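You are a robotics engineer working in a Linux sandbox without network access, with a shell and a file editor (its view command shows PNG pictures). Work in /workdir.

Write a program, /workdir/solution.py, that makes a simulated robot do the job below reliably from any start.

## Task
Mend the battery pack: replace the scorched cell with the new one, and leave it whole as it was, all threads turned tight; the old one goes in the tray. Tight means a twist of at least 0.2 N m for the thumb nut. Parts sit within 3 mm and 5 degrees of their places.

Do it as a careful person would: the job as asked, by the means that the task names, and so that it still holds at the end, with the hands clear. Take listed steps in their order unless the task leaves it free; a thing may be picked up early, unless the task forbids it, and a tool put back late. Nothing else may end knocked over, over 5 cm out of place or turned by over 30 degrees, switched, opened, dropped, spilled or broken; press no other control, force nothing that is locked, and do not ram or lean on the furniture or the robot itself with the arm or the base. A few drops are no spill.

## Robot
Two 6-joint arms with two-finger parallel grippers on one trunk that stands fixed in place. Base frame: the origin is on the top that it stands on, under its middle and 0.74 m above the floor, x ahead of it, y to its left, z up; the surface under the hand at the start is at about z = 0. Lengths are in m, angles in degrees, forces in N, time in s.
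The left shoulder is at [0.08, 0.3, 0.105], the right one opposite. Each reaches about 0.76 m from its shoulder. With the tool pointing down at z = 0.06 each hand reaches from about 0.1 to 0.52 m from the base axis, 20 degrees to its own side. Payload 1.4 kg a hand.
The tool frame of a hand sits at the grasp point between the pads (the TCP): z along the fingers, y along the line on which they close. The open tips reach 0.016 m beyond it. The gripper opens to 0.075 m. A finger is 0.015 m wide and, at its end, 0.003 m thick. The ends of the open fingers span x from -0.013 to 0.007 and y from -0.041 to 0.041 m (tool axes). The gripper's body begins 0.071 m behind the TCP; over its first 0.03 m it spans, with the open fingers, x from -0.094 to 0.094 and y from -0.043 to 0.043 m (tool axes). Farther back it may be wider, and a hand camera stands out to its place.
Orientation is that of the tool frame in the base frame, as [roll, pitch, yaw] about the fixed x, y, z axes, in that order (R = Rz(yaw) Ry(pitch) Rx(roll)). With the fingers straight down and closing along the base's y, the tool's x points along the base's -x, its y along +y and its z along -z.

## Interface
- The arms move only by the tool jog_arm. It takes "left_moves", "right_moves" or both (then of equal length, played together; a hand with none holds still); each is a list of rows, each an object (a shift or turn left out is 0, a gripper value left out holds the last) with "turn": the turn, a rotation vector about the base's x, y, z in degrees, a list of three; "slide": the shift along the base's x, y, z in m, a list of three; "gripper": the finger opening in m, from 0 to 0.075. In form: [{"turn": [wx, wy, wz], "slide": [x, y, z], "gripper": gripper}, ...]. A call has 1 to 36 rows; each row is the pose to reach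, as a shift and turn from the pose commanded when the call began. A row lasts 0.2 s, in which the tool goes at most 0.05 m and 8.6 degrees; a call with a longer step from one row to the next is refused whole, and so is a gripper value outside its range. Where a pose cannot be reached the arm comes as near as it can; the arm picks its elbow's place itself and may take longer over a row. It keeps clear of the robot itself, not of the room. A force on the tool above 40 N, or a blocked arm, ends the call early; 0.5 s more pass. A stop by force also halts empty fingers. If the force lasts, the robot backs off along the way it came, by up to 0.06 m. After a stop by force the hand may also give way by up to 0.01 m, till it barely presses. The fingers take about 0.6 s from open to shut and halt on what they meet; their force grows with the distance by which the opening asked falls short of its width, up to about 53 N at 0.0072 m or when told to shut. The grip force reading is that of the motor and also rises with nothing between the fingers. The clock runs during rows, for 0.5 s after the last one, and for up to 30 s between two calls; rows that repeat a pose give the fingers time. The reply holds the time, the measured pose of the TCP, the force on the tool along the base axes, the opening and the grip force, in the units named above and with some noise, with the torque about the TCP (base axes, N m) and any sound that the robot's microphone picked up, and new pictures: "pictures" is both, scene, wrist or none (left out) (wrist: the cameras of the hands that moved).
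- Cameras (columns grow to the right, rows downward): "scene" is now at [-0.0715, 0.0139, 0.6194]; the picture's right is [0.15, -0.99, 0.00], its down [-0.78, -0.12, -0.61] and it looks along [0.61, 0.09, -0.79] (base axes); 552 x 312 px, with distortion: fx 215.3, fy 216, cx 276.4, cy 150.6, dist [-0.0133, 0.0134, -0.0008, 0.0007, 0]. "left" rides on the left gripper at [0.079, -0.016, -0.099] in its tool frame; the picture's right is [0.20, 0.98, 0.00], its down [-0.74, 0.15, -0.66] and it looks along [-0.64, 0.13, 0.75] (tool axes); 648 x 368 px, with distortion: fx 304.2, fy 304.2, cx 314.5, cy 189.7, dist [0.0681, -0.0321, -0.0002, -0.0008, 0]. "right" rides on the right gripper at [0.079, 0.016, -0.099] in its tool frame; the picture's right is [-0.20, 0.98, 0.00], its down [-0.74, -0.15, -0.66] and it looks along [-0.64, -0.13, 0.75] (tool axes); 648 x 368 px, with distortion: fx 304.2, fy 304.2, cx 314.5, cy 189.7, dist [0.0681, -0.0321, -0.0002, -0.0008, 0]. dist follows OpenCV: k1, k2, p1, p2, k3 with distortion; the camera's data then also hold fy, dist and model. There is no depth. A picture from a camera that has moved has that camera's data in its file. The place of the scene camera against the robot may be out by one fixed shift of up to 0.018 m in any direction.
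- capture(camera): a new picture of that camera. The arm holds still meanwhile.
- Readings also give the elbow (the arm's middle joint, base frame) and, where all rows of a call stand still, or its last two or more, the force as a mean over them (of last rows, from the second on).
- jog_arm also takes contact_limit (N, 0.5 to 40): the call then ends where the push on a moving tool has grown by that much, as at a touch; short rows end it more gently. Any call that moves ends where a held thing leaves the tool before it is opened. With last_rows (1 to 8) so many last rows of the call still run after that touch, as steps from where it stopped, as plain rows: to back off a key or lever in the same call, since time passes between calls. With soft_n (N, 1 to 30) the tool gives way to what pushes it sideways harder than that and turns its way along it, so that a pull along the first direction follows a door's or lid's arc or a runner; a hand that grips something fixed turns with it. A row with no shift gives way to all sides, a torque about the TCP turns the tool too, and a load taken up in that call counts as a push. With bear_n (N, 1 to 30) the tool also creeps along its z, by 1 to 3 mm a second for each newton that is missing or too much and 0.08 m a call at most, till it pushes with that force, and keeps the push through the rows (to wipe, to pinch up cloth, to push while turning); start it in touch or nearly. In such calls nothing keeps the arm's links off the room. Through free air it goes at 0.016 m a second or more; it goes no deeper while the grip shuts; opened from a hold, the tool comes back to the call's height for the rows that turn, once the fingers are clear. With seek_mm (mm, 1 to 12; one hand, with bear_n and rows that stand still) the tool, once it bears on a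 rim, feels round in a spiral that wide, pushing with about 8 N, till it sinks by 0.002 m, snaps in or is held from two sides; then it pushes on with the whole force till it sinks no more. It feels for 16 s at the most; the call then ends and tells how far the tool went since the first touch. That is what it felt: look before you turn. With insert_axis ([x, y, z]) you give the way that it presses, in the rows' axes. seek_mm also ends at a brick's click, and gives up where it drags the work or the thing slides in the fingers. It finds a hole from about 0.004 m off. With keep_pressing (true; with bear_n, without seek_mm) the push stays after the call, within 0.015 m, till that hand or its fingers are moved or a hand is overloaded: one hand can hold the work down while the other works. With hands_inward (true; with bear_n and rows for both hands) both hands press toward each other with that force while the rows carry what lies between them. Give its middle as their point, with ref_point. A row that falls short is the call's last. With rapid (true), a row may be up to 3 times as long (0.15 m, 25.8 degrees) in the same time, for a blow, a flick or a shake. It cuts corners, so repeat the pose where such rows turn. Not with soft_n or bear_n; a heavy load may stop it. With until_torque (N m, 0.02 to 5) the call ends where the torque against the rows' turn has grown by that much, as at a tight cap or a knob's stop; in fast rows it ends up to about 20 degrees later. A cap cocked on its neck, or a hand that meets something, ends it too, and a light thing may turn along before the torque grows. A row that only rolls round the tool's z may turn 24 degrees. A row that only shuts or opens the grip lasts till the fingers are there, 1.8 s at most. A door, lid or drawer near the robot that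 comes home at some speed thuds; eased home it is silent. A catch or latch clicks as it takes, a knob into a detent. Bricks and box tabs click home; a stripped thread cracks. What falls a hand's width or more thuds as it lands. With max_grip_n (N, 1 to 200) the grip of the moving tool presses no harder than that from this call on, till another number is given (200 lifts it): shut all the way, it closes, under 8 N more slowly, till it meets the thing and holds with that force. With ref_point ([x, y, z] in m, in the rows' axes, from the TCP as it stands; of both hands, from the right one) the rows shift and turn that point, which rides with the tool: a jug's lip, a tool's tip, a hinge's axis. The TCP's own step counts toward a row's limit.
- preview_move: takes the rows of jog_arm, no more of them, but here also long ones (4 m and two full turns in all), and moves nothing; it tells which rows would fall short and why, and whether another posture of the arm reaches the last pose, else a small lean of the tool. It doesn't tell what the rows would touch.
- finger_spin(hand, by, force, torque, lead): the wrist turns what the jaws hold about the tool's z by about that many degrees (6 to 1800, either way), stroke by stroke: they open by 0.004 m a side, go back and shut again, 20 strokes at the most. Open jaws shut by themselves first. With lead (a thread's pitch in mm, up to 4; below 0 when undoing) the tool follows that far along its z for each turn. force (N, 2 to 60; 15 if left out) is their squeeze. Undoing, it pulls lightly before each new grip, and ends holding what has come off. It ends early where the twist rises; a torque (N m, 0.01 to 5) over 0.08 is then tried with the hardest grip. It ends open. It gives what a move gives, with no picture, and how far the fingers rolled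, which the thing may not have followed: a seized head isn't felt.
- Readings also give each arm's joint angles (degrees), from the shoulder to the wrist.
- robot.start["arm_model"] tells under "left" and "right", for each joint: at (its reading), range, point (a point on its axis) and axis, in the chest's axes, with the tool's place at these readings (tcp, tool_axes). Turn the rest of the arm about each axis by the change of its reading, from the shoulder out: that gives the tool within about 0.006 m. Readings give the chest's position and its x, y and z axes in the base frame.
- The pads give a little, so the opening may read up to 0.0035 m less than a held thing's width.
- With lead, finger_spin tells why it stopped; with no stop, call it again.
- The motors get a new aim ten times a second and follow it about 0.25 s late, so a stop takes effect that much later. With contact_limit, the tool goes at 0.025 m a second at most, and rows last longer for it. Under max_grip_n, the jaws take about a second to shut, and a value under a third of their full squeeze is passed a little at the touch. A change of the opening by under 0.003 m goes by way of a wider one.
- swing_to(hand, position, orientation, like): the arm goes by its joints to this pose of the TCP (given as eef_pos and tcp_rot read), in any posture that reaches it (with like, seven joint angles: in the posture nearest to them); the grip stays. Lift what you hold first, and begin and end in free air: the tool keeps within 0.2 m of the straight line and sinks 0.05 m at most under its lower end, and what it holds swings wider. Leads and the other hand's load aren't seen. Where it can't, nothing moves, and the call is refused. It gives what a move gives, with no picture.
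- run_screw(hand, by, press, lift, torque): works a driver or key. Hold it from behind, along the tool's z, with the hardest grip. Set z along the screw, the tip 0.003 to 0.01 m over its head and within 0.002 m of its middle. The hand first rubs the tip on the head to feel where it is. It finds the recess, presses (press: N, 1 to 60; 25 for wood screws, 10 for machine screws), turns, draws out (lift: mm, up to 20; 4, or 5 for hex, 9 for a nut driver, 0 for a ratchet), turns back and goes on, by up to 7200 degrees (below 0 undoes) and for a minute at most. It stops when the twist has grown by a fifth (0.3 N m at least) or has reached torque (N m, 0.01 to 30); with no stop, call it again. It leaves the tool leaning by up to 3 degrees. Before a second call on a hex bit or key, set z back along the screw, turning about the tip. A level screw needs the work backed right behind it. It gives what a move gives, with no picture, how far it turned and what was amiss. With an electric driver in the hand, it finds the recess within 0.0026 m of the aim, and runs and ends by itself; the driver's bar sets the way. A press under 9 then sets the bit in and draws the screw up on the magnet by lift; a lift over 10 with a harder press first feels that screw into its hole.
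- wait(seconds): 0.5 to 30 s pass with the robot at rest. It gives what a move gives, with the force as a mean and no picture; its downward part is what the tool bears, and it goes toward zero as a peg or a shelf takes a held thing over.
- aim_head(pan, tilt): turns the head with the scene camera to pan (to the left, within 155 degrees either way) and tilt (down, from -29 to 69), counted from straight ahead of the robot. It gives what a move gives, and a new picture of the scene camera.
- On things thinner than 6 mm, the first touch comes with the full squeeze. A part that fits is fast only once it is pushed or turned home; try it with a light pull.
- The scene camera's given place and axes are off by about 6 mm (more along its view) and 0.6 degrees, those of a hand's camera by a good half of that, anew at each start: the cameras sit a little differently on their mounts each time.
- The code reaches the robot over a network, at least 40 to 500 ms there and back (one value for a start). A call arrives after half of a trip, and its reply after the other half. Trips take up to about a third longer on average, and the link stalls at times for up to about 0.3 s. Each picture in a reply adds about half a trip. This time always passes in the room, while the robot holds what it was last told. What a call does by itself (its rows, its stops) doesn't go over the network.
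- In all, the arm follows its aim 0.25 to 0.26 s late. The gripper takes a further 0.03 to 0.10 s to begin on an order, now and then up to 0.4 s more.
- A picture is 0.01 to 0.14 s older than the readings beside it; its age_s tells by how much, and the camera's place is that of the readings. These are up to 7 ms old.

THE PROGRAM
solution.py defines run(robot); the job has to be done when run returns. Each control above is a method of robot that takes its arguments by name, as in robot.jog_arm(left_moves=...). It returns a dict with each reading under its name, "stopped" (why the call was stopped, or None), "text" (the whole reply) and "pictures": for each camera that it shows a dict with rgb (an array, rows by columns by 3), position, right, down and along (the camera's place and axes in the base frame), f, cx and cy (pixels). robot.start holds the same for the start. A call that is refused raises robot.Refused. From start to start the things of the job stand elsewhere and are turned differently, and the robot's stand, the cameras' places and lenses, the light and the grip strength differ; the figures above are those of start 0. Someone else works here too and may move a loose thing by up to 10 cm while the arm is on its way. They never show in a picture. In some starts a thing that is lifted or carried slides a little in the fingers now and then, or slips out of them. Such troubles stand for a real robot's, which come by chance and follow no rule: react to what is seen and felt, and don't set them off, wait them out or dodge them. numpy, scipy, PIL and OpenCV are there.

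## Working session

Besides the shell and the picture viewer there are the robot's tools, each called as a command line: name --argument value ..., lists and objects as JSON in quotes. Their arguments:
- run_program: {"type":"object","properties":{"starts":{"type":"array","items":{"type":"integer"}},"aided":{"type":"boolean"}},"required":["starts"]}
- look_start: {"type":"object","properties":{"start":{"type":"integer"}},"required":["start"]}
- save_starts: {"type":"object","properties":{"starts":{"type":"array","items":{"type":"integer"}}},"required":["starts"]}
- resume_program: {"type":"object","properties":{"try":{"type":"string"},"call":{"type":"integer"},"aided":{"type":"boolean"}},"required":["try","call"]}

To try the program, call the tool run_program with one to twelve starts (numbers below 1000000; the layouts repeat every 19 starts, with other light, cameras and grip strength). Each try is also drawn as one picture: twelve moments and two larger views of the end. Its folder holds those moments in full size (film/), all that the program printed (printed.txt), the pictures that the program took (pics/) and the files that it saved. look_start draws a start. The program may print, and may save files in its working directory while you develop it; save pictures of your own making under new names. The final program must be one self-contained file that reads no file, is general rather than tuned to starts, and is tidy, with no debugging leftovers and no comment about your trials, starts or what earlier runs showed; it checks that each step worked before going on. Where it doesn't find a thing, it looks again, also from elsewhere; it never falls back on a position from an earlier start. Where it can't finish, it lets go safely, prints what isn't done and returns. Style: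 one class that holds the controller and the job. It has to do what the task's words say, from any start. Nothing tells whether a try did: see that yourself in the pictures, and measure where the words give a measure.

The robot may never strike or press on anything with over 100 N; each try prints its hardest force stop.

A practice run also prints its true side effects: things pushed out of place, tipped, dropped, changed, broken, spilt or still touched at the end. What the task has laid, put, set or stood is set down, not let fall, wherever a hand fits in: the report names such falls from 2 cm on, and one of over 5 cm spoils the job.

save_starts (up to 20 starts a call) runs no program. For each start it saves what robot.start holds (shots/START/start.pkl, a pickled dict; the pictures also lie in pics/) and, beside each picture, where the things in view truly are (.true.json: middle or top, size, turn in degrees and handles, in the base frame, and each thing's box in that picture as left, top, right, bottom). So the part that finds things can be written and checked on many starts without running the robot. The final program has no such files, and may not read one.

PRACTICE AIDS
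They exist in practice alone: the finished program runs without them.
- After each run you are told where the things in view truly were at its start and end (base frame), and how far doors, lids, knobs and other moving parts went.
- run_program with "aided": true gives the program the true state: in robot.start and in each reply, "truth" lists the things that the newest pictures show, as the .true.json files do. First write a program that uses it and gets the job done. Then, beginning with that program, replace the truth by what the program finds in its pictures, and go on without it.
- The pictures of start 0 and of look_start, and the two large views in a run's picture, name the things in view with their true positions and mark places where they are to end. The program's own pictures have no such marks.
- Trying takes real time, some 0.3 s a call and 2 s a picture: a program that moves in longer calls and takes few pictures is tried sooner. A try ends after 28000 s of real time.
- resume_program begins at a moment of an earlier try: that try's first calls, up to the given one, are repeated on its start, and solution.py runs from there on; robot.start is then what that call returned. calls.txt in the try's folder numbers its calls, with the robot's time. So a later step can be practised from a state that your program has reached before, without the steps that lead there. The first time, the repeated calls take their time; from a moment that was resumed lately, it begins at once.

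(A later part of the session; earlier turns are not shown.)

```bash
cd /workdir; cat src/vision.py
```

```text
# ---------------------------------------------------------------- fitting shapes to pictures

def develop(picture, frame):
    """A picture freed of distortion and colour cast, with its camera's frame."""
    lens = np.array([[picture["f"], 0, picture["cx"]],
                     [0, picture.get("fy", picture["f"]), picture["cy"]], [0, 0, 1]])
    height, width = picture["rgb"].shape[:2]
    maps = cv2.initUndistortRectifyMap(lens, np.asarray(picture.get("dist", np.zeros(5)), float),
                                       None, lens, (width, height), cv2.CV_32FC1)
    rgb = cv2.remap(picture["rgb"].astype(np.float32), *maps, cv2.INTER_CUBIC).clip(0) + 8
    seen = (maps[0] > 1) & (maps[0] < width - 2) & (maps[1] > 1) & (maps[1] < height - 2)
    pixels = rgb[::4, ::4][seen[::4, ::4]]
    light = pixels.mean(1)
    pixels = pixels[(light > np.percentile(light, 35)) & (np.ptp(pixels, axis=1) < 0.4 * light)]
    rgb /= np.median(pixels, axis=0)
    return Record(rgb=rgb, tone=tones(cv2.GaussianBlur(rgb, (0, 0), 0.7)), lens=lens, seen=seen,
                  frame=frame)


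def tones(rgb):
    return np.log(np.stack([rgb.mean(-1), rgb[..., 0] / rgb[..., 1], rgb[..., 2] / rgb[..., 1]], -1))


def likeness(tone, paint):
    off = (tone - PAINT[paint]) / LEEWAY[paint]
    off[..., 0] *= np.where(off[..., 0] < 0, 0.7, 1)
    return np.exp(-0.5 * (off ** 2).sum(-1))


def project(view, points):
    local = apply(inverse(view.frame), points)
    depth = np.maximum(local[..., 2:], 0.005)
    return local[..., :2] / depth * np.diag(view.lens)[:2] + view.lens[:2, 2]


def rays(view, pixels):
    plane = (np.asarray(pixels) - view.lens[:2, 2]) / np.diag(view.lens)[:2]
    return np.concatenate([plane, np.ones_like(plane[..., :1])], -1) @ view.frame[:3, :3].T


def on_level(view, pixels, height):
    way = rays(view, pixels)
    return view.frame[:3, 3] + way * (height - view.frame[2, 3]) / np.minimum(way[..., 2:], -1e-3)


def sample(image, pixels):
    grid = pixels.reshape(-1, 2).T[::-1]
    layers = image.reshape(*image.shape[:2], -1)
    values = [ndimage.map_coordinates(layers[..., k], grid, np.float32, order=1)
              for k in range(layers.shape[2])]
    return np.stack(values, -1).reshape(*pixels.shape[:-1], *image.shape[2:])


def visible(view, pixels):
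    index = np.rint(pixels).astype(int)
    inside = index.clip(0, np.array(view.seen.shape[::-1]) - 1)
    return view.seen[inside[..., 1], inside[..., 0]] & (index == inside).all(-1)


def cast(view, bodies, pixels):
    """Depth, paint and body number of what the pixels would show of (shape, frame) bodies."""
    depth = np.full(len(pixels), 9.0)
    paint, owner = np.full(len(pixels), TABLE), np.full(len(pixels), -1)
    for number, (shape, frame) in enumerate(bodies):
        eye = apply(inverse(frame), view.frame[:3, 3])
        way = (rays(view, pixels) @ frame[:3, :3])[:, None] + 1e-12
        start = eye[:2] - shape[:, :2]
        sides = (np.stack([-shape[:, 2:4], shape[:, 2:4]]) - start)[:, None] / way[..., :2]
        enter, leave = sides.min(0).max(-1), sides.max(0).min(-1)
        square = (way[..., :2] ** 2).sum(-1)
        middle = -(way[..., :2] * start).sum(-1) / square
        chord = middle ** 2 - ((start ** 2).sum(-1) - shape[:, 2] ** 2) / square
        half = np.where(chord > 0, np.sqrt(np.abs(chord)), -1)
        enter = np.where(shape[:, 7] > 0, middle - half, enter)
        leave = np.where(shape[:, 7] > 0, middle + half, leave)
        levels = (shape[:, 4:6].T - eye[2])[:, None] / way[..., 2]
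        enter, leave = np.maximum(enter, levels.min(0)), np.minimum(leave, levels.max(0))
        enter = np.where((enter < leave) & (enter > 0), enter, 9.0)
        nearer = enter.min(1) < depth
        depth[nearer] = enter.min(1)[nearer]
        paint[nearer] = shape[enter.argmin(1), 6][nearer]
        owner[nearer] = number
    return depth, paint, owner


def outline(shape, eye, step):
    """Points on the edges of a shape, their directions and their solids, in the shape's frame."""
    points, ways, solids = [], [], []
    for number, (x, y, a, b, foot, top, _, is_round) in enumerate(shape):
        lines = []
        if is_round:
            angle = np.linspace(0, 2 * np.pi, max(10, int(2 * np.pi * a / step)), endpoint=False)
            ring = np.stack([np.cos(angle), np.sin(angle), 0 * angle], -1)
            for level in (foot, top):
                points.append(ring * a + [x, y, level])
                ways.append(np.cross(Z, ring))
            offset = eye[:2] - [x, y]
            half = np.arccos(min(1, a / max(np.hypot(*offset), 1e-6)))
            corners = [(x + a * np.cos(t), y + a * np.sin(t))
                       for t in np.arctan2(offset[1], offset[0]) + np.array([-half, half])]
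        else:
            corners = [(x - a, y - b), (x + a, y - b), (x + a, y + b), (x - a, y + b)]
            lines = [((*corners[k - 1], level), (*corners[k], level))
                     for k in range(4) for level in ((top,) if top - foot < MM else (foot, top))]
        for begin, end in np.array(lines + [((*c, foot), (*c, top)) for c in corners]):
            length = np.linalg.norm(end - begin)
            margin = min(2 * MM, length / 4)
            along = np.linspace(margin, length - margin, int(length / step))
            points.append(begin + along[:, None] * (end - begin) / length)
            ways.append(np.tile((end - begin) / length, (len(along), 1)))
        solids += [number] * (sum(map(len, points)) - len(solids))
    return np.vstack(points), np.vstack(ways), np.array(solids)


def normals(view, points, ways):
    pixels = project(view, points)
    along = project(view, points + ways * 1e-4) - pixels
    along /= np.linalg.norm(along, axis=1, keepdims=True) + 1e-12
    return pixels, along[:, ::-1] * [1, -1]


def borders(view, shape, frame, others):
    """The visible borders between two paints: points, directions and the paints at both sides."""
    eye = apply(inverse(frame), view.frame[:3, 3])
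    step = 3.5 * np.linalg.norm(eye - [0, 0, shape[:, 5].max()]) / view.lens[0, 0]
    points, ways, solids = outline(shape, eye, step)
    pixels, across = normals(view, apply(frame, points), ways @ frame[:3, :3].T)
    keep = visible(view, pixels + 3 * across) & visible(view, pixels - 3 * across)
    points, ways, solids, pixels, across = (a[keep] for a in (points, ways, solids, pixels, across))
    probes = pixels + np.array([-2.5, -0.3, 0.3, 2.5])[:, None, None] * across
    depth, paint, owner = (a.reshape(4, -1) for a in
                           cast(view, [(shape, frame)] + list(others), probes.reshape(-1, 2)))
    own = apply(inverse(view.frame) @ frame, points)[:, 2]
    touch = (np.abs(depth - own) < 0.025 * own) & (paint == shape[solids, 6]) & (owner == 0)
    keep = ((touch[1] | touch[2]) & (depth[1:3].min(0) > 0.975 * own) & (paint[1] != paint[2])
            & (paint[0] == paint[1]) & (paint[2] == paint[3]))
    return Record(points=points[keep], ways=ways[keep], paints=paint[1:3, keep], solids=solids[keep])


def match(view, pixels, across, paints, reach):
    """Per border point: how far off the likeliest edge lies, in pixels, and how sure that is."""
    offsets = np.arange(-reach - 3, reach + 4.0)
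    line = pixels[:, None] + offsets[:, None] * across[:, None]
    along = (across[:, ::-1] * [1, -1])[:, None]
    profile = sum(sample(view.rgb, line + k * along) for k in (-1, 0, 1)) / 3 + 1e-3
    tone = tones(profile)
    colour = np.exp(np.stack([PAINT[:, 1], 0 * PAINT[:, 1], PAINT[:, 2]], -1))
    colour *= (np.exp(PAINT[:, 0]) / colour.mean(1))[:, None]
    change = colour[paints[1]] - colour[paints[0]]
    grey = np.isin(paints, (TABLE, METAL, MIRROR)).all(0)
    change[grey] = 1
    change /= np.linalg.norm(change, axis=1, keepdims=True)
    slope = ((profile[:, 4:-2] - profile[:, 2:-4]) * change[:, None]).sum(-1)
    slope[grey] = np.abs(slope[grey])
    peak = np.zeros(slope.shape, bool)
    peak[:, 1:-1] = (slope[:, 1:-1] >= slope[:, :-2]) & (slope[:, 1:-1] > slope[:, 2:])
    strength = (np.maximum(slope, 0) / (0.3 + 0.7 * profile[:, 3:-3].mean(-1).clip(0, 1))) ** 2
    sides = (likeness(tone[:, 1:-5], paints[0][:, None]) + 0.05) \
        * (likeness(tone[:, 5:-1], paints[1][:, None]) + 0.05)
    clear = visible(view, line[:, 1:-5]) & visible(view, line[:, 5:-1])
    score = peak * clear * strength / (strength + 0.12 ** 2) * sides ** 0.5
    best = (score * np.exp(-0.7 * (offsets[3:-3] / reach) ** 2)).argmax(1).clip(1, 2 * reach - 1)
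    row = np.arange(len(best))
    before, at, after = (slope[row, best + k] for k in (-1, 0, 1))
    fine = (0.5 * (before - after) / np.minimum(before - 2 * at + after, -1e-6)).clip(-0.5, 0.5)
    return best - reach + fine, score[row, best]


def fit(view, shape, guess, doubt, others=(), reaches=(9, 6, 4, 3, 2), start=None, edges=None):
    """Moves a shape from a guess, as far as the doubt allows, till its edges meet the picture's."""
    frame = guess if start is None else start
    belief = np.diag(doubt ** -2.0) if doubt.ndim == 1 else np.linalg.inv(doubt)
    result = Record(frame=frame, support=0.0, count=0, certainty=np.zeros((6, 6)))
    for reach in reaches:
        found = edges or borders(view, shape, frame, others)
        if len(found.points) < 8:
            break
        pixels, across = normals(view, apply(frame, found.points), found.ways @ frame[:3, :3].T)
        offset, sure = match(view, pixels, across, found.paints, reach)
        goal = pixels + offset[:, None] * across
        for tolerance in (1.5, 1.0, 0.7, 0.6):
            now = project(view, apply(frame, found.points))
            miss = ((goal - now) * across).sum(1)
            slopes = np.stack([((project(view, apply(nudged(frame, 1e-5 * e), found.points)) - now)
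                                * across).sum(1) / 1e-5 for e in np.eye(6)], 1)
            weight = sure * (1 - (miss / (tolerance * reach + 0.3)).clip(-1, 1) ** 2) ** 2 \
                / (0.4 * reach + 0.4) ** 2
            certainty = slopes.T @ (weight[:, None] * slopes)
            frame = nudged(frame, np.linalg.solve(
                certainty + belief, slopes.T @ (weight * miss) + belief @ difference(guess, frame)))
        good = (sure > 0.15) & (np.abs(miss) < 1)
        result = Record(frame=frame, support=good.mean(), count=good.sum(), certainty=certainty,
                        edges=found, goal=goal, across=across, sure=sure, miss=miss)
    return result


def edginess(view):
    steep = ndimage.gaussian_gradient_magnitude(view.tone[..., 0], 1.0)
    return cv2.GaussianBlur(steep / (steep + 0.03), (0, 0), 1.0)


def template(view, shape, frame, others):
    """Points on a shape and round it, evenly shared among the paints, with the look they should have."""
    corners = project(view, apply(frame, skin(shape))).clip(-200, 850)
    step = max(1, np.ptp(corners, axis=0).prod() ** 0.5 / 40)
    low, high = corners.min(0) - 3 * step, corners.max(0) + 3 * step
    pixels = np.stack(np.meshgrid(*(np.arange(a, b, step) for a, b in zip(low, high))), -1)
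    depth, paint, owner = (a.reshape(pixels.shape[:2])
                           for a in cast(view, [(shape, frame), *others], pixels.reshape(-1, 2)))
    depth = np.where(owner < 0, ndimage.minimum_filter(np.where(owner == 0, depth, 9), 7), depth)
    points = view.frame[:3, 3] + rays(view, pixels) * depth[..., None]
    groups = [np.random.default_rng(0).permutation(points[(paint == p) & (owner <= 0) & (depth < 9)])[:60]
              for p in range(len(PAINT))]
    if shape[0, 6] == METAL:
        groups = [groups[TABLE], apply(frame, borders(view, shape, frame, others).points)]
    looks = np.eye(2, 1, -1) if len(groups) == 2 else PAINT * HUES
    return np.vstack(groups), np.repeat(looks, list(map(len, groups)), axis=0)


def search(view, shape, guess, span, turns=(0,), others=()):
    """The place on the level near a guess where the shape matches best, and that match, up to 1."""
    best, place = 0.0, guess
    size = np.linalg.norm(guess[:3, 3] - view.frame[:3, 3]) / view.lens[0, 0]
    image = edginess(view)[..., None] if shape[0, 6] == METAL else view.tone * HUES
    image = np.pad(np.dstack([image, np.ones(view.seen.shape)]) * view.seen[..., None],
                   ((1, 1), (1, 1), (0, 0))).astype(np.float32)
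    for turn in turns:
        frame = nudged(guess, np.r_[0, 0, 0, Z * turn])
        points, wanted = template(view, shape, frame, others)
        if len(points) < 20:
            continue
        wanted[:, 0] -= wanted[:, 0].mean()
        centre = np.zeros(3)
        for reach, step in ((span, 3 * size), (2 * size, size)):
            axis = np.arange(-np.ceil(reach / step), np.ceil(reach / step) + 1) * step
            shifts = centre + np.stack(combine(axis, axis, [0]), -1)
            at = (project(view, points + shifts[:, None]) + 1.5).clip(0, np.array(image.shape[1::-1]) - 1)
            values = image[at[..., 1].astype(int), at[..., 0].astype(int)]
            got, seen = values[..., :-1], values[..., -1]
            got[..., 0] -= seen * (got[..., 0].sum(1) / (seen.sum(1) + 1e-6))[:, None]
            score = 2 * (got * wanted).sum((1, 2)) / ((got ** 2).sum((1, 2))
                                                      + (0.4 + 0.6 * seen) @ (wanted ** 2).sum(1) + 1e-6)
            centre = shifts[score.argmax()]
        if score.max() > best:
            best, place = score.max(), nudged(frame, np.r_[centre, 0, 0, 0])
    return place, best


def scan(view, shape, paint, rests):
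    """The best match in the whole picture, tried at blobs of one paint, in each way of resting."""
    height = rests[0][2, 3] + shape[shape[:, 6] == paint][0, 4:6].mean() * rests[0][2, 2]
    ground = on_level(view, np.dstack(np.indices(view.seen.shape)[::-1]), height)
    near = view.seen & (ground[..., 0] > 0) & (np.hypot(ground[..., 0], ground[..., 1]) < 0.8)
    size = np.linalg.norm(np.median(ground[near], axis=0) - view.frame[:3, 3]) / view.lens[0, 0]
    blobs = near * (edginess(view) if paint == METAL else likeness(view.tone, paint))
    blobs = cv2.GaussianBlur(blobs, (0, 0), max(1.5, 0.7 * bounds(shape)[0, 3] / size))
    peaks = np.argwhere((blobs == ndimage.maximum_filter(blobs, 15)) & (blobs > 0.3 * blobs.max()))
    found = [(np.eye(4), 0.0)]
    for row, column in sorted(peaks, key=lambda peak: -blobs[tuple(peak)])[:5]:
        for rest in rests:
            turns = [0] if shape[:, 7].all() and abs(rest[2, 2]) > 0.9 else np.arange(0, 360, 15) * DEG
            guess = shifted(*ground[row, column, :2]) @ rest
            found.append(search(view, shape, guess, 0.02 + 0.6 * bounds(shape)[0, 2], turns))
    place, score = max(found, key=lambda match: match[1])
    return search(view, shape, place, 0.006, np.arange(-9, 10, 3) * DEG) if score else found[0]


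def hide(view, points, margin=1, grey=False):
    """Masks out the part of a picture that these points enclose, or only what is grey in it."""
    hull = cv2.convexHull(np.rint(project(view, points).clip(-5000, 5000)).astype(np.int32))
    hidden = cv2.fillConvexPoly(np.zeros(view.seen.shape, np.uint8), hull, 1)
    hidden = cv2.dilate(hidden, np.ones((2 * margin + 1,) * 2)) > 0
    view.seen = view.seen & ~(hidden & (np.abs(view.tone[..., 1:]).sum(-1) < (0.2 if grey else 9)))


def camera_frame(picture):
    axes = np.stack([picture["right"], picture["down"], picture["along"]], 1)
    return pose(picture["position"], Rotation.from_matrix(axes).as_matrix())
```

```bash
cd /workdir; cat src/ctrl.py
```

```text
def finger_edges(gap):
    """The outline of both fingers' ends as the hand's camera sees it, in the tool's frame."""
    points, ways = [], []
    for side in (-1, 1):
        corners = (FINGER + [0, gap / 2, 0]) * [1, side, 1]
        for first, count in ((0, 30), (1, 5), (3, 16), (4, 24)):
            span = corners[first + 1] - corners[first]
            points.append(corners[first] + np.linspace(0.12, 0.88, count)[:, None] * span)
            ways.append(np.tile(-side * span / np.linalg.norm(span), (count, 1)))
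    points = np.vstack(points)
    return Record(points=points, ways=np.vstack(ways),
                  paints=np.repeat([[TABLE], [BLACK]], len(points), 1))


class Trouble(Exception):
    """A step didn't work out."""


class PackMender:
    """Drives one arm, by sight of its hand camera, through the exchange of the cell."""

    def __init__(self, robot):
        self.robot, self.reply = robot, robot.start
        self.side = None
        self.pack = None
        self.fitted = {"base": BASE, "lid": lifted(LID, 0, LID_SEAT)}
        self.fitted.update({f"nut {k}": lifted(NUT, x, NUT_SEAT) for k, x in enumerate(POSTS)})
        self.fitted.update({f"cell {k}": np.array([rod(x, 0, 18, 29.5, 71, SLEEVE)]) for k, x in enumerate(SLOTS)})
        self.things = {}
        self.held = None

    # ------------------------------------------------------------ the arm

    def use(self, side):
        """Takes this arm as the working one, knowing nothing yet of its errors."""
        self.side, self.foot = side, self.foot_of(side)
        self.offsets, self.play, self.shift = np.zeros(6), np.zeros(6), np.zeros(3)
        ties = np.eye(12)
        ties[6:9, :6] = -levers(self.foot, self.joints(), self.reading("eef_pos"))[:3]
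        sizes = np.r_[np.radians([0.01, 0.8, 0.8, 3, 2, 3]), 0.002, 0.002, 0.002, 0.05, 0.05, 0.5]
        self.doubt = ties @ np.diag(sizes ** 2) @ ties.T
        self.mount = inverse(self.read_tool(side)) @ camera_frame(self.robot.start["pictures"][side])
        self.mount_doubt = np.diag(spread(4, 4, 4, 0.4, 0.4, 0.4) ** 2)

    def foot_of(self, side):
        return np.array(self.reply["chest position"]) + [0.06, 0.3 if side == "left" else -0.3, 0]

    def call(self, control, **arguments):
        self.reply = {**self.reply, **getattr(self.robot, control)(**arguments)}
        return self.reply

    def reading(self, name):
        return self.reply[f"{self.side}_{name}"]

    def read_tool(self, side):
        turn = Rotation.from_euler("xyz", self.reply[f"{side}_tcp_rot"], degrees=True)
        return pose(self.reply[f"{side}_eef_pos"], turn.as_matrix())

    def joints(self):
        return backward(self.foot, self.read_tool(self.side))

    def tool_at(self, joints):
        return forward(self.foot + self.shift, joints + self.offsets + self.play)

    def tool(self):
        """Where the tool truly is, as far as the pictures have told."""
        return self.tool_at(self.joints())

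    def joints_for(self, tool):
        return backward(self.foot + self.shift, tool) - self.offsets - self.play

    def over(self, place, roll):
        """The tool pointing down at places, with the arm's last joint at these angles."""
        yaw = np.arctan2(place[..., 1] - self.foot[1], place[..., 0] - self.foot[0]) - roll
        for _ in range(4):
            yaw = yaw + np.nan_to_num(self.joints_for(pose(place) @ downward(yaw))[..., 5] - roll)
        return pose(place) @ downward(yaw)

    def eased(self, tool):
        """The tool leaned outward about its tip as far as the wrist needs."""
        out = tool[:3, 3] - self.foot
        tools = turned(np.cross(out, Z) / np.hypot(*out[:2]), np.arange(0, 60, 2) * DEG) @ pose(turn=tool[:3, :3])
        tools[:, :3, 3] = tool[:3, 3]
        return tools[np.argmax(slack(self.joints_for(tools)) > 0)]

    def follow(self, *parts, grip=None, **options):
        """Plays paths of joint angles, each led by the joints' friction, and openings between them."""
        last = aim = self.joints()
        start, rows = forward(self.foot, last), []
        longest = np.array([0.048, 0.147]) * (3 if options.get("rapid") else 1)
        for part in parts:
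            if np.isscalar(part):
                rows.append((rows[-1][0] if rows else np.zeros(6), part))
                continue
            steps = np.diff(part, axis=0, prepend=[last])
            lead = FRICTION * np.tanh(steps * len(part) ** 0.5 / (0.12 * DEG))
            for goal in list(part + lead) + [part[-1] + lead[-1], part[-1]]:
                step = difference(forward(self.foot, goal), forward(self.foot, aim))
                count = int((np.linalg.norm(step.reshape(2, 3), axis=1) / longest).max()) + 1
                rows += [(difference(tool, start), grip)
                         for tool in forward(self.foot, np.linspace(aim, goal, count + 1)[1:])]
                aim, grip = goal, None
            last = part[-1]
        done = np.zeros(6)
        for first in range(0, len(rows), 36):
            moves = []
            for shift, opening in rows[first:first + 36]:
                turn = rotvec(rotation(shift[3:]) @ rotation(done[3:]).T)
                moves.append({"slide": (shift[:3] - done[:3]).tolist(), "turn": (turn / DEG).tolist()})
                if opening is not None:
                    moves[-1]["gripper"] = opening
            done = shift
            if self.call("jog_arm", **{f"{self.side}_moves": moves}, **options)["stopped"]:
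                return False
        return True

    def line(self, begin, end, pace=0.015):
        """Joint angles that take the tool straight from one frame to another."""
        step = difference(end, begin)
        count = int(max(np.linalg.norm(step[:3]) / pace, np.linalg.norm(step[3:]) / (6 * DEG))) + 1
        return self.joints_for(np.array([nudged(begin, step * (k + 1) / count) for k in range(count)]))

    def arc(self, begin, end):
        """Joint angles that lead evenly from one posture to another."""
        tools = forward(self.foot, np.linspace(begin, end, 9))
        steps = np.array([difference(b, a) for a, b in zip(tools, tools[1:])]).reshape(-1, 2, 3)
        count = int(8 * (np.linalg.norm(steps, axis=2) / [0.03, 7 * DEG]).max()) + 1
        return np.linspace(begin, end, count + 1)[1:]

    def move(self, goal, pace=0.015, **options):
        path = self.line(self.tool(), goal, pace)
        if slack(path).min() < -2:
            raise Trouble("a place is out of the arm's reach")
        return self.follow(path, **options)

    def settle(self, goal, within=0.7 * MM, tries=2):
        """Works off what friction has left between the tool and its goal."""
        for _ in range(tries):
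            miss = difference(goal, self.tool())
            if np.linalg.norm(miss[:3]) < within and np.linalg.norm(miss[3:]) < within / 0.08:
                break
            self.move(goal)

    def grip(self, width, force=200):
        self.follow(width, width, max_grip_n=force)
        return self.reading("finger_gap")

    # ------------------------------------------------------------ keeping clear

    def obstacles(self, ignore=()):
        """The (shape, frame) bodies that stand on the bench, the robot's own included."""
        bodies = [(thing.shape if name == "leaflet" else bounds(thing.shape), thing.frame)
                  for name, thing in self.things.items() if name not in ignore]
        if "pack" not in ignore:
            bodies.append((bounds(BASE), self.pack))
        stand = [rod(0, 0, 60, 0, 620, BLACK), block(0, 0, 100, 100, 0, 10, BLACK)]
        for y in (-300, 300):
            stand += [rod(60, y, 100, 0, 300, BLACK), block(60, y, 70, 200, 0, 8, BLACK)]
        idle = np.array([block(-43, 0, 104, 130, -230, 16, BLACK), block(60, 0, 104, 80, -140, -85, BLACK)])
        return bodies + [(np.array(stand), np.eye(4)),
                         (idle, self.read_tool("left" if self.side == "right" else "right"))]

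    def room(self, frames, points, ignore=()):
        """For each frame, how near the points that it carries come to anything."""
        cloud = scatter(frames, points)
        return np.min([distance(shape, apply(inverse(frame), cloud)).min(-1)
                       for shape, frame in self.obstacles(ignore)], axis=0)

    def rate(self, tools, ignore=(), rise=0.025):
        """How well the hand fits in at each of these frames: its room in m, negative if it doesn't."""
        margin = np.minimum(slack(self.joints_for(tools)), slack(self.joints_for(raised(tools, rise))))
        score = np.full(len(tools), -1.0)
        fits = margin > 1
        fits[fits] = scatter(tools[fits], HULL[HULL[:, 2] < -0.03])[..., 2].min(-1) > 0.008
        score[fits] = self.room(tools[fits], HULL, ignore).clip(None, 0.04) * (margin[fits] / 8).clip(0.5, 1)
        return score

    def travel(self, goal, **options):
        """Takes the hand, and what it holds, to a goal on the way that keeps best clear."""
        self.play = np.zeros(6)
        start, end = self.tool(), self.joints_for(goal)
        if slack(end) < -1:
            raise Trouble("a place is out of the arm's reach")
        points = HULL if self.held is None else np.vstack([HULL, apply(self.held.frame, skin(self.held.shape))])
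        ways = []
        for height in (0, 0.05, 0.08, 0.11, 0.14, 0.17, 0.2):
            tops = [self.eased(raised(tool, max(0, height - tool[2, 3]))) for tool in (start, goal)]
            high = self.joints_for(np.array(tops))
            middle = self.tool_at(high.mean(0))
            inward = (self.foot - middle[:3, 3]) * [1, 1, 0]
            for tuck in (0, 0.2, 0.4):
                via = [self.joints_for(self.eased(pose(inward * tuck) @ middle))] if tuck else []
                stops = [high[0], *via, high[1]]
                if not np.isfinite(stops).all():
                    continue
                parts = [self.line(start, tops[0], 0.025)] if height > start[2, 3] else []
                parts += [self.arc(a, b) for a, b in zip(stops, stops[1:])]
                parts += [self.line(tops[1], goal, 0.025)] if height > goal[2, 3] else []
                path = np.vstack(parts)
                if slack(path).min() < -2:
                    continue
                tools = self.tool_at(np.linspace(np.vstack([self.joints(), path[:-1]]), path, 3)[1:])
                room = np.minimum(self.room(tools, points), scatter(tools, points)[..., 2].min(-1) + 0.01)
                ways.append((((0.025 - room).clip(0) ** 2).sum() / 0.005 ** 2 + len(path), room.min(), path))
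        if not ways:
            raise Trouble("the arm finds no way to a place")
        _, room, path = min(ways, key=lambda way: way[0])
        self.last_room = room
        if not self.follow(path, **options):
            raise Trouble(f"the hand was stopped on its way ({self.reply['stopped']})")

    # ------------------------------------------------------------ the hand's camera

    def look(self, calibrate=False):
        """A picture of the hand's camera, with the fingers masked out."""
        view = develop(self.call("capture", camera=self.side)["pictures"][self.side], self.mount)
        gap = self.reading("finger_gap")
        if calibrate:
            self.calibrate(view, gap)
        hidden = np.zeros(view.seen.shape, np.uint8)
        mirror = -1 if self.side == "left" else 1
        hulls = [(hull + [0, gap / 2, 0]) * [1, side, 1] for side in (-1, 1)
                 for hull in (FINGER[:5], np.vstack([FINGER[[0, 4, 5]], FINGER_ROOT]))]
        for hull in hulls + [(CARRIAGE - [0, gap / 2, 0]) * [1, mirror, 1]]:
            cv2.fillConvexPoly(hidden, cv2.convexHull(np.rint(project(view, hull)).astype(np.int32)), 1)
        view.seen &= cv2.dilate(hidden, np.ones((3, 3))) == 0
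        view.frame = self.tool() @ self.mount
        return view

    def calibrate(self, view, gap):
        """Learns from the fingers' outline how the camera sits on the hand."""
        found = fit(view, None, np.eye(4), self.mount_doubt, edges=finger_edges(gap),
                    reaches=(26, 18, 12, 8, 5, 3, 2, 2))
        if found.support > 0.6:
            self.mount = view.frame = inverse(found.frame) @ self.mount
            self.mount_doubt = np.linalg.inv(np.linalg.inv(self.mount_doubt) + found.certainty)

    def register(self, view, found):
        """Kalman step: a fit of the pack corrects the arm's errors and the pack's place."""
        joints = self.joints() + self.offsets
        seen = inverse(view.frame) @ found.frame
        level = np.eye(6)[:, [0, 1, 5]]
        state = np.zeros(18)
        prior = np.zeros((18, 18))
        prior[:12, :12], prior[12:, 12:] = self.doubt, np.diag(PLAY ** 2)
        noise = np.linalg.inv(found.certainty + np.diag(spread(20, 20, 20, 9, 9, 9) ** -2))
        for _ in range(3):
            posture = self.foot + self.shift + state[6:9], joints + state[:6] + state[12:]
            pack = nudged(self.pack, level @ state[9:12])
            turns = -levers(*posture, pack[:3, 3])
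            slopes = np.hstack([turns, -np.eye(6, 3), level, turns])
            miss = difference(forward(*posture) @ self.mount @ seen, pack) + slopes @ state
            gain = prior @ slopes.T @ np.linalg.inv(slopes @ prior @ slopes.T + noise)
            state = gain @ miss
        self.doubt = (prior - gain @ slopes @ prior)[:12, :12]
        self.offsets, self.shift, self.play = self.offsets + state[:6], self.shift + state[6:9], state[12:]
        self.pack = nudged(self.pack, level @ state[9:12])
        view.frame = self.tool() @ self.mount

    def unsettle(self, shift, turn):
        """The pack may have moved by about so much."""
        self.doubt[9:, 9:] += np.diag([shift, shift, turn * DEG]) ** 2

    def pack_shape(self):
        return np.vstack(list(self.fitted.values()))

    def load(self):
        """What the hand holds, as a list of (shape, frame) bodies."""
        return [(self.held.shape, self.tool() @ self.held.frame)] if self.held else []

    def fit_pack(self, view, span=0.012):
        """The best of several fits of the pack to a picture."""
        shape, best = self.pack_shape(), None
        for start in ((0, 0), None, (8, 0), (-8, 0), (0, 8), (0, -8), (16, 0), (-16, 0)):
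            if start is None:
                begin = search(view, shape, self.pack, span, np.radians([-5, 0, 5]), self.load())[0]
            else:
                begin = self.pack @ shifted(*np.array(start) * MM)
            found = fit(view, shape, self.pack, spread(12, 12, 6, 3, 3, 5), self.load(), start=begin)
            best = found if best is None or found.support > best.support else best
            if best.support > 0.74:
                break
        return best

    def watch_pack(self, span=0.012, **options):
        """Takes a picture and learns from it where the pack is."""
        view = self.look(**options)
        found = self.fit_pack(view, span)
        if found.support > 0.6:
            self.register(view, found)
        return view, found
```

```bash
cd /workdir; cat src/job.py src/devbase.py; cat tmp/mk.py; cat tmp/e5.py
```

```text
    # ------------------------------------------------------------ taking and setting down

    def on_pack(self, x, z):
        return apply(self.pack, np.stack(np.broadcast_arrays(x, 0, z), -1) * MM)

    def bench_spots(self, yaws):
        """Level frames on the bench before the working arm."""
        x, y, yaw = combine(np.arange(0.1, 0.48, 0.02), np.arange(-0.42, 0.43, 0.02), yaws)
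        out = np.hypot(x - self.foot[0], y - self.foot[1])
        keep = (np.abs(y) < 0.28 + 0.3 * x) & (out > 0.2) & (out < 0.4)
        return flat(x[keep], y[keep], yaw[keep])

    def best_place(self, places, grasp, shape, ignore=()):
        """The place where thing and hand have most room, and that room."""
        score = self.rate(places @ grasp, ignore)
        fits = score > 0
        apart = self.room(places[fits], skin(shape), ignore)
        way = np.linalg.norm(places[fits, :3, 3] - self.tool()[:3, 3], axis=1)
        score[fits] = np.minimum(score[fits], apart * 0.7) + 0.05 * apart.clip(0, 0.08) - 0.02 * way
        return places[score.argmax()], score.max()

    def park(self, name):
        """Sets what the hand holds down on a free place of the bench."""
        grasp = inverse(self.held.frame)
        level = turned(Y, np.pi * ((self.tool() @ self.held.frame)[2, 2] < 0))
        rest = shifted(z=-apply(level, skin(self.held.shape))[:, 2].min()) @ level
        place, score = self.best_place(self.bench_spots(np.arange(0, 360, 20) * DEG) @ rest, grasp, self.held.shape)
        if score < 0.005:
            raise Trouble(f"there is no room for the {name}")
        self.set_down(name, place)

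    def set_down(self, name, place):
        goal = place @ inverse(self.held.frame)
        self.travel(raised(goal, 0.02))
        self.move(raised(goal, -1.5 * MM), pace=0.005)
        self.things[name] = Record(shape=self.held.shape, frame=place)
        self.let_go(0.03)

    def let_go(self, rise):
        self.held = None
        self.grip(self.reading("finger_gap") + 0.014)
        self.move(self.eased(raised(self.tool(), rise)))

    def hold(self, shape, frame, force=30):
        """Shuts the fingers on a thing that lies between them."""
        gap = self.grip(0, force)
        self.held = Record(shape=shape, frame=inverse(self.tool()) @ frame, gap=gap)
        self.held.frame[1, 3] = 0

    # ------------------------------------------------------------ the nuts

    def stroke(self, post, rise, sense, lift=0.0):
        """Joint angles for one stroke round a post; sense 1 turns left, as in undoing."""
        share = np.cumsum([1, 2] + [3] * 7 + [2, 1]) / 27
        height = NUT_SEAT + 23.5 + rise + lift * np.minimum(1, np.minimum(4 * share, 6 * (1 - share)))
        return self.joints_for(self.over(self.on_pack(POSTS[post], height), sense * (110 - 220 * share) * DEG))

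    def unscrew(self, post):
        name, x = f"nut {post}", POSTS[post]
        self.travel(self.over(self.on_pack(x, NUT_SEAT + 42), 110 * DEG), grip=0.034)
        self.watch_pack()
        goal = self.over(self.on_pack(x, NUT_SEAT + 23.5), 110 * DEG)
        self.move(goal)
        self.settle(goal, tries=1)
        self.grip(0.022)
        for rise in np.arange(1, 10) * 0.66:
            self.follow(self.stroke(post, rise - 0.3, 1), 0.036, self.stroke(post, rise, -1, max(0, 6 - rise)), 0.022, rapid=True)
            self.fitted[name] = lifted(NUT, x, NUT_SEAT + rise)
            self.unsettle(0.001, 0.7)
            self.watch_pack()
        self.follow(self.stroke(post, THREAD, 1), rapid=True)
        del self.fitted[name]
        self.hold(NUT, pose(self.on_pack(x, NUT_SEAT + THREAD)))
        self.move(raised(self.tool(), 0.02), pace=0.006)
        self.watch_pack()


import pickle, time, os
np.set_printoptions(precision=2, suppress=True, linewidth=200)
def show(d): return np.r_[d[:3]*1000,np.degrees(d[3:])].round(1)
class Dev(PackMender):
    def __init__(s, robot):
        s.log=[]; s.views=[]; s.n=0; s.t0=time.time(); s.true=robot.start.get('truth',[])
        super().__init__(robot)
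    def call(s, control, **k):
        r=super().call(control, **k); s.n+=1
        extra=[l for l in r['text'].split('\n') if not l.startswith(('left_','right_','chest','head','time_s','taken')) and 'joints allow' not in l and 'truth' not in l[:10]]
        if extra or r['stopped']: print('   !!',s.n,r['stopped'],extra)
        s.log.append((s.n,control,k,{a:b for a,b in r.items() if a not in('pictures','text')}))
        return r
    def tag(s): return '#%d t=%.0f r=%.0f'%(s.n,s.reply['time_s'],time.time()-s.t0)
    def st(s,tag=''):
        t=s.tool(); print(s.tag(),tag,'tool',(t[:3,3]*1000).round(1),'F',s.reading('contact_force'),s.reading('ft_torque'),'gap',s.reading('finger_gap'),s.reading('grasp_force'))
    def move(s,g,*a,**k):
        r=super().move(g,*a,**k); print(s.tag(),'move miss',show(difference(g,s.tool())),'F',s.reading('contact_force')); return r
    def travel(s,g,**k):
        r=super().travel(g,**k); print(s.tag(),'travel to',(g[:3,3]*1000).round(),np.degrees(s.joints()).round(),'room %.0f'%(s.last_room*1000),'miss',show(difference(g,s.tool()))); return r
    def grip(s,*a,**k):
        r=super().grip(*a,**k); s.st('grip%s'%(a,)); return r
    def look(s,*a,**k):
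        v=super().look(*a,**k); p=s.reply['pictures'][s.side]
        s.views.append(dict(n=s.n,pic={**p,'rgb':cv2.imencode('.png',p['rgb'])[1]},seen=np.packbits(v.seen),frame=v.frame.copy(),mount=s.mount.copy(),pack=s.pack,joints=s.joints(),gap=s.reading('finger_gap'),side=s.side,truth=s.reply.get('truth'),offsets=s.offsets.copy(),shift=s.shift.copy(),play=s.play.copy(),fitted=dict(s.fitted),things=pickle.loads(pickle.dumps(s.things)),held=pickle.loads(pickle.dumps(s.held))))
        return v
    def truth(s,*names):
        now=[(t['name'].split()[-1] if t['name']!='scorched cell' else 'old',*[int(round(c*1000)) for c in t['centre']],int(t['yaw']),int(t['tilt'])) for t in s.reply.get('truth',[]) if 'centre' in t and (not names or t['name'] in names)]
        known=s.__dict__.setdefault('known',set()); new=[t for t in now if t not in known]; known.update(now)
        if new: print('    truth',' '.join('%s(%d,%d,%d y%d t%d)'%t for t in new))
    def state(s): return {k:v for k,v in s.__dict__.items() if k not in('robot','reply','log','views','t0','marks')}
    def mark(s,name):
        s.__dict__.setdefault('marks',{})[name]=pickle.dumps(s.state()); print(s.tag(),'MARK',name)
    def save(s): s.mark('end'); pickle.dump(dict(log=s.log,views=s.views,marks=s.marks),open('log.pkl','wb'))
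    def register(s,v,f):
        d=show(difference(f.frame,s.pack)); super().register(v,f)
        print(s.tag(),'pack %.2f'%f.support,f.count,d,'off',np.degrees(s.offsets[1:]).round(1),'play',np.degrees(s.play).round(1),'at',(s.pack[:2,3]*1000).round(1),np.degrees(heading(s.pack)).round(1))
    def fit_pack(s,*a,**k):
        f=super().fit_pack(*a,**k)
        if f.support<=0.6: print(s.tag(),'PACK POOR %.2f'%f.support,f.count,show(difference(f.frame,s.pack)))
        return f
    def true_survey(s,things=None):
        T=things or s.true; fr=lambda t,z=0: flat(*t['centre'][:2],t['yaw']*DEG,z)
        s.pack=fr([t for t in T if t['name']=='pack base'][0])
        for t in T:
            if t['name']=='tray': s.things['tray']=Record(shape=TRAY,frame=fr(t))
            if t['name']=='cell holder': s.things['holder']=Record(shape=HOLDER,frame=fr(t))
            if t['name']=='leaflet': s.things['leaflet']=Record(shape=LEAFLET,frame=fr(t))
            if t['name']=='cell' and t['centre'][2]<0.035: s.things['new cell']=Record(shape=CELL,frame=fr(t,0.0325))
# mk.py experiment.py [run dir, mark]
import sys,pickle,base64
s=''.join(open(f'/workdir/src/{f}.py').read() for f in('geom','kin','model','shapes','vision','ctrl','job','devbase'))
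if len(sys.argv)>2:
    st=pickle.load(open(sys.argv[2]+'/log.pkl','rb'))['marks'][sys.argv[3]]
    s+='\nimport base64\nSTATE=pickle.loads(base64.b64decode(%r))\n'%base64.b64encode(st); print('resume at call',pickle.loads(st)['n'])
s+=open(sys.argv[1]).read()+'''
def run(robot):
    s=Dev(robot)
    if 'STATE' in globals():
        s.__dict__.update(STATE)
        if s.side+'_eef_pos' not in s.reply: s.call('wait',seconds=0.5)
    try: job(s)
    except Exception:
        import traceback; print(traceback.format_exc())
    finally: s.save()
'''
open('/workdir/solution.py','w').write(s)
K=np.array([80,80,80,10,10,10.])
def play(s,cmds,start,**k):
    t0=forward(s.foot,start)
    return s.call('jog_arm',**{s.side+'_moves':[dict(slide=list(r[:3]),turn=list(np.degrees(r[3:]))) for r in [difference(t,t0) for t in forward(s.foot,np.array(cmds))]]},**k)
def job(s):
    x=POSTS[0]
    s.grip(0.036); s.watch_pack()
    for F,inward,rel,steps in ((25,0.02,90,5),(25,0.02,0,4)):
        yaws=heading(s.pack)+(rel+35)*DEG+np.array([0,np.pi]); gs=pose(s.on_pack(x,NUT_SEAT+23))@downward(yaws)
        g=gs[np.argmin(abs(s.joints_for(gs)[:,5]+35*DEG))]
        s.move(raised(s.tool(),0.006)); s.move(raised(g,0.006)); s.watch_pack(); g[:3,3]=s.on_pack(x,NUT_SEAT+23); s.move(g); s.settle(g); s.grip(0,200); s.st('gripped'); print(np.degrees(s.joints())); s.look(); s.truth('thumb nut','pack base')
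        t0=s.tool(); last=s.joints()
        def cmd(turn,share):
            t=nudged(t0,np.r_[0,0,0,0,0,-turn*DEG]); q=s.joints_for(t)
            return q+share*(levers(s.foot+s.shift,q+s.offsets,t0[:3,3]+s.pack[:3,0]*inward)[:3].T@[0,0,-F])/K
        c=[cmd(0,a) for a in (0.2,0.4,0.6,0.8,1,1,1,1)]; play(s,c,last); last=c[-1]; s.st('pressed'); print('   moved',show(difference(s.tool(),t0)),'lag',np.degrees(last-s.joints()))
        for k in range(steps):
            c=[cmd(15*k+a,1) for a in (3,6,9,12,15,15,15,15)]; r=play(s,c,last); last=c[-1]; s.st('turn %d'%(15*k+15)); print('   moved',show(difference(s.tool(),t0)),'lag',np.degrees(last-s.joints()))
            if r['stopped']: return
            s.call('capture',camera='right'); s.truth('thumb nut','pack base')
        e=15*steps
        c=[cmd(e-3,1)]+[cmd(e-3,a) for a in (0.8,0.6,0.4,0.2,0,0)]; play(s,c,last); s.st('released'); s.grip(0.036); s.st('open'); s.unsettle(0.003,10); s.watch_pack(0.03); s.truth('thumb nut','pack base')
```

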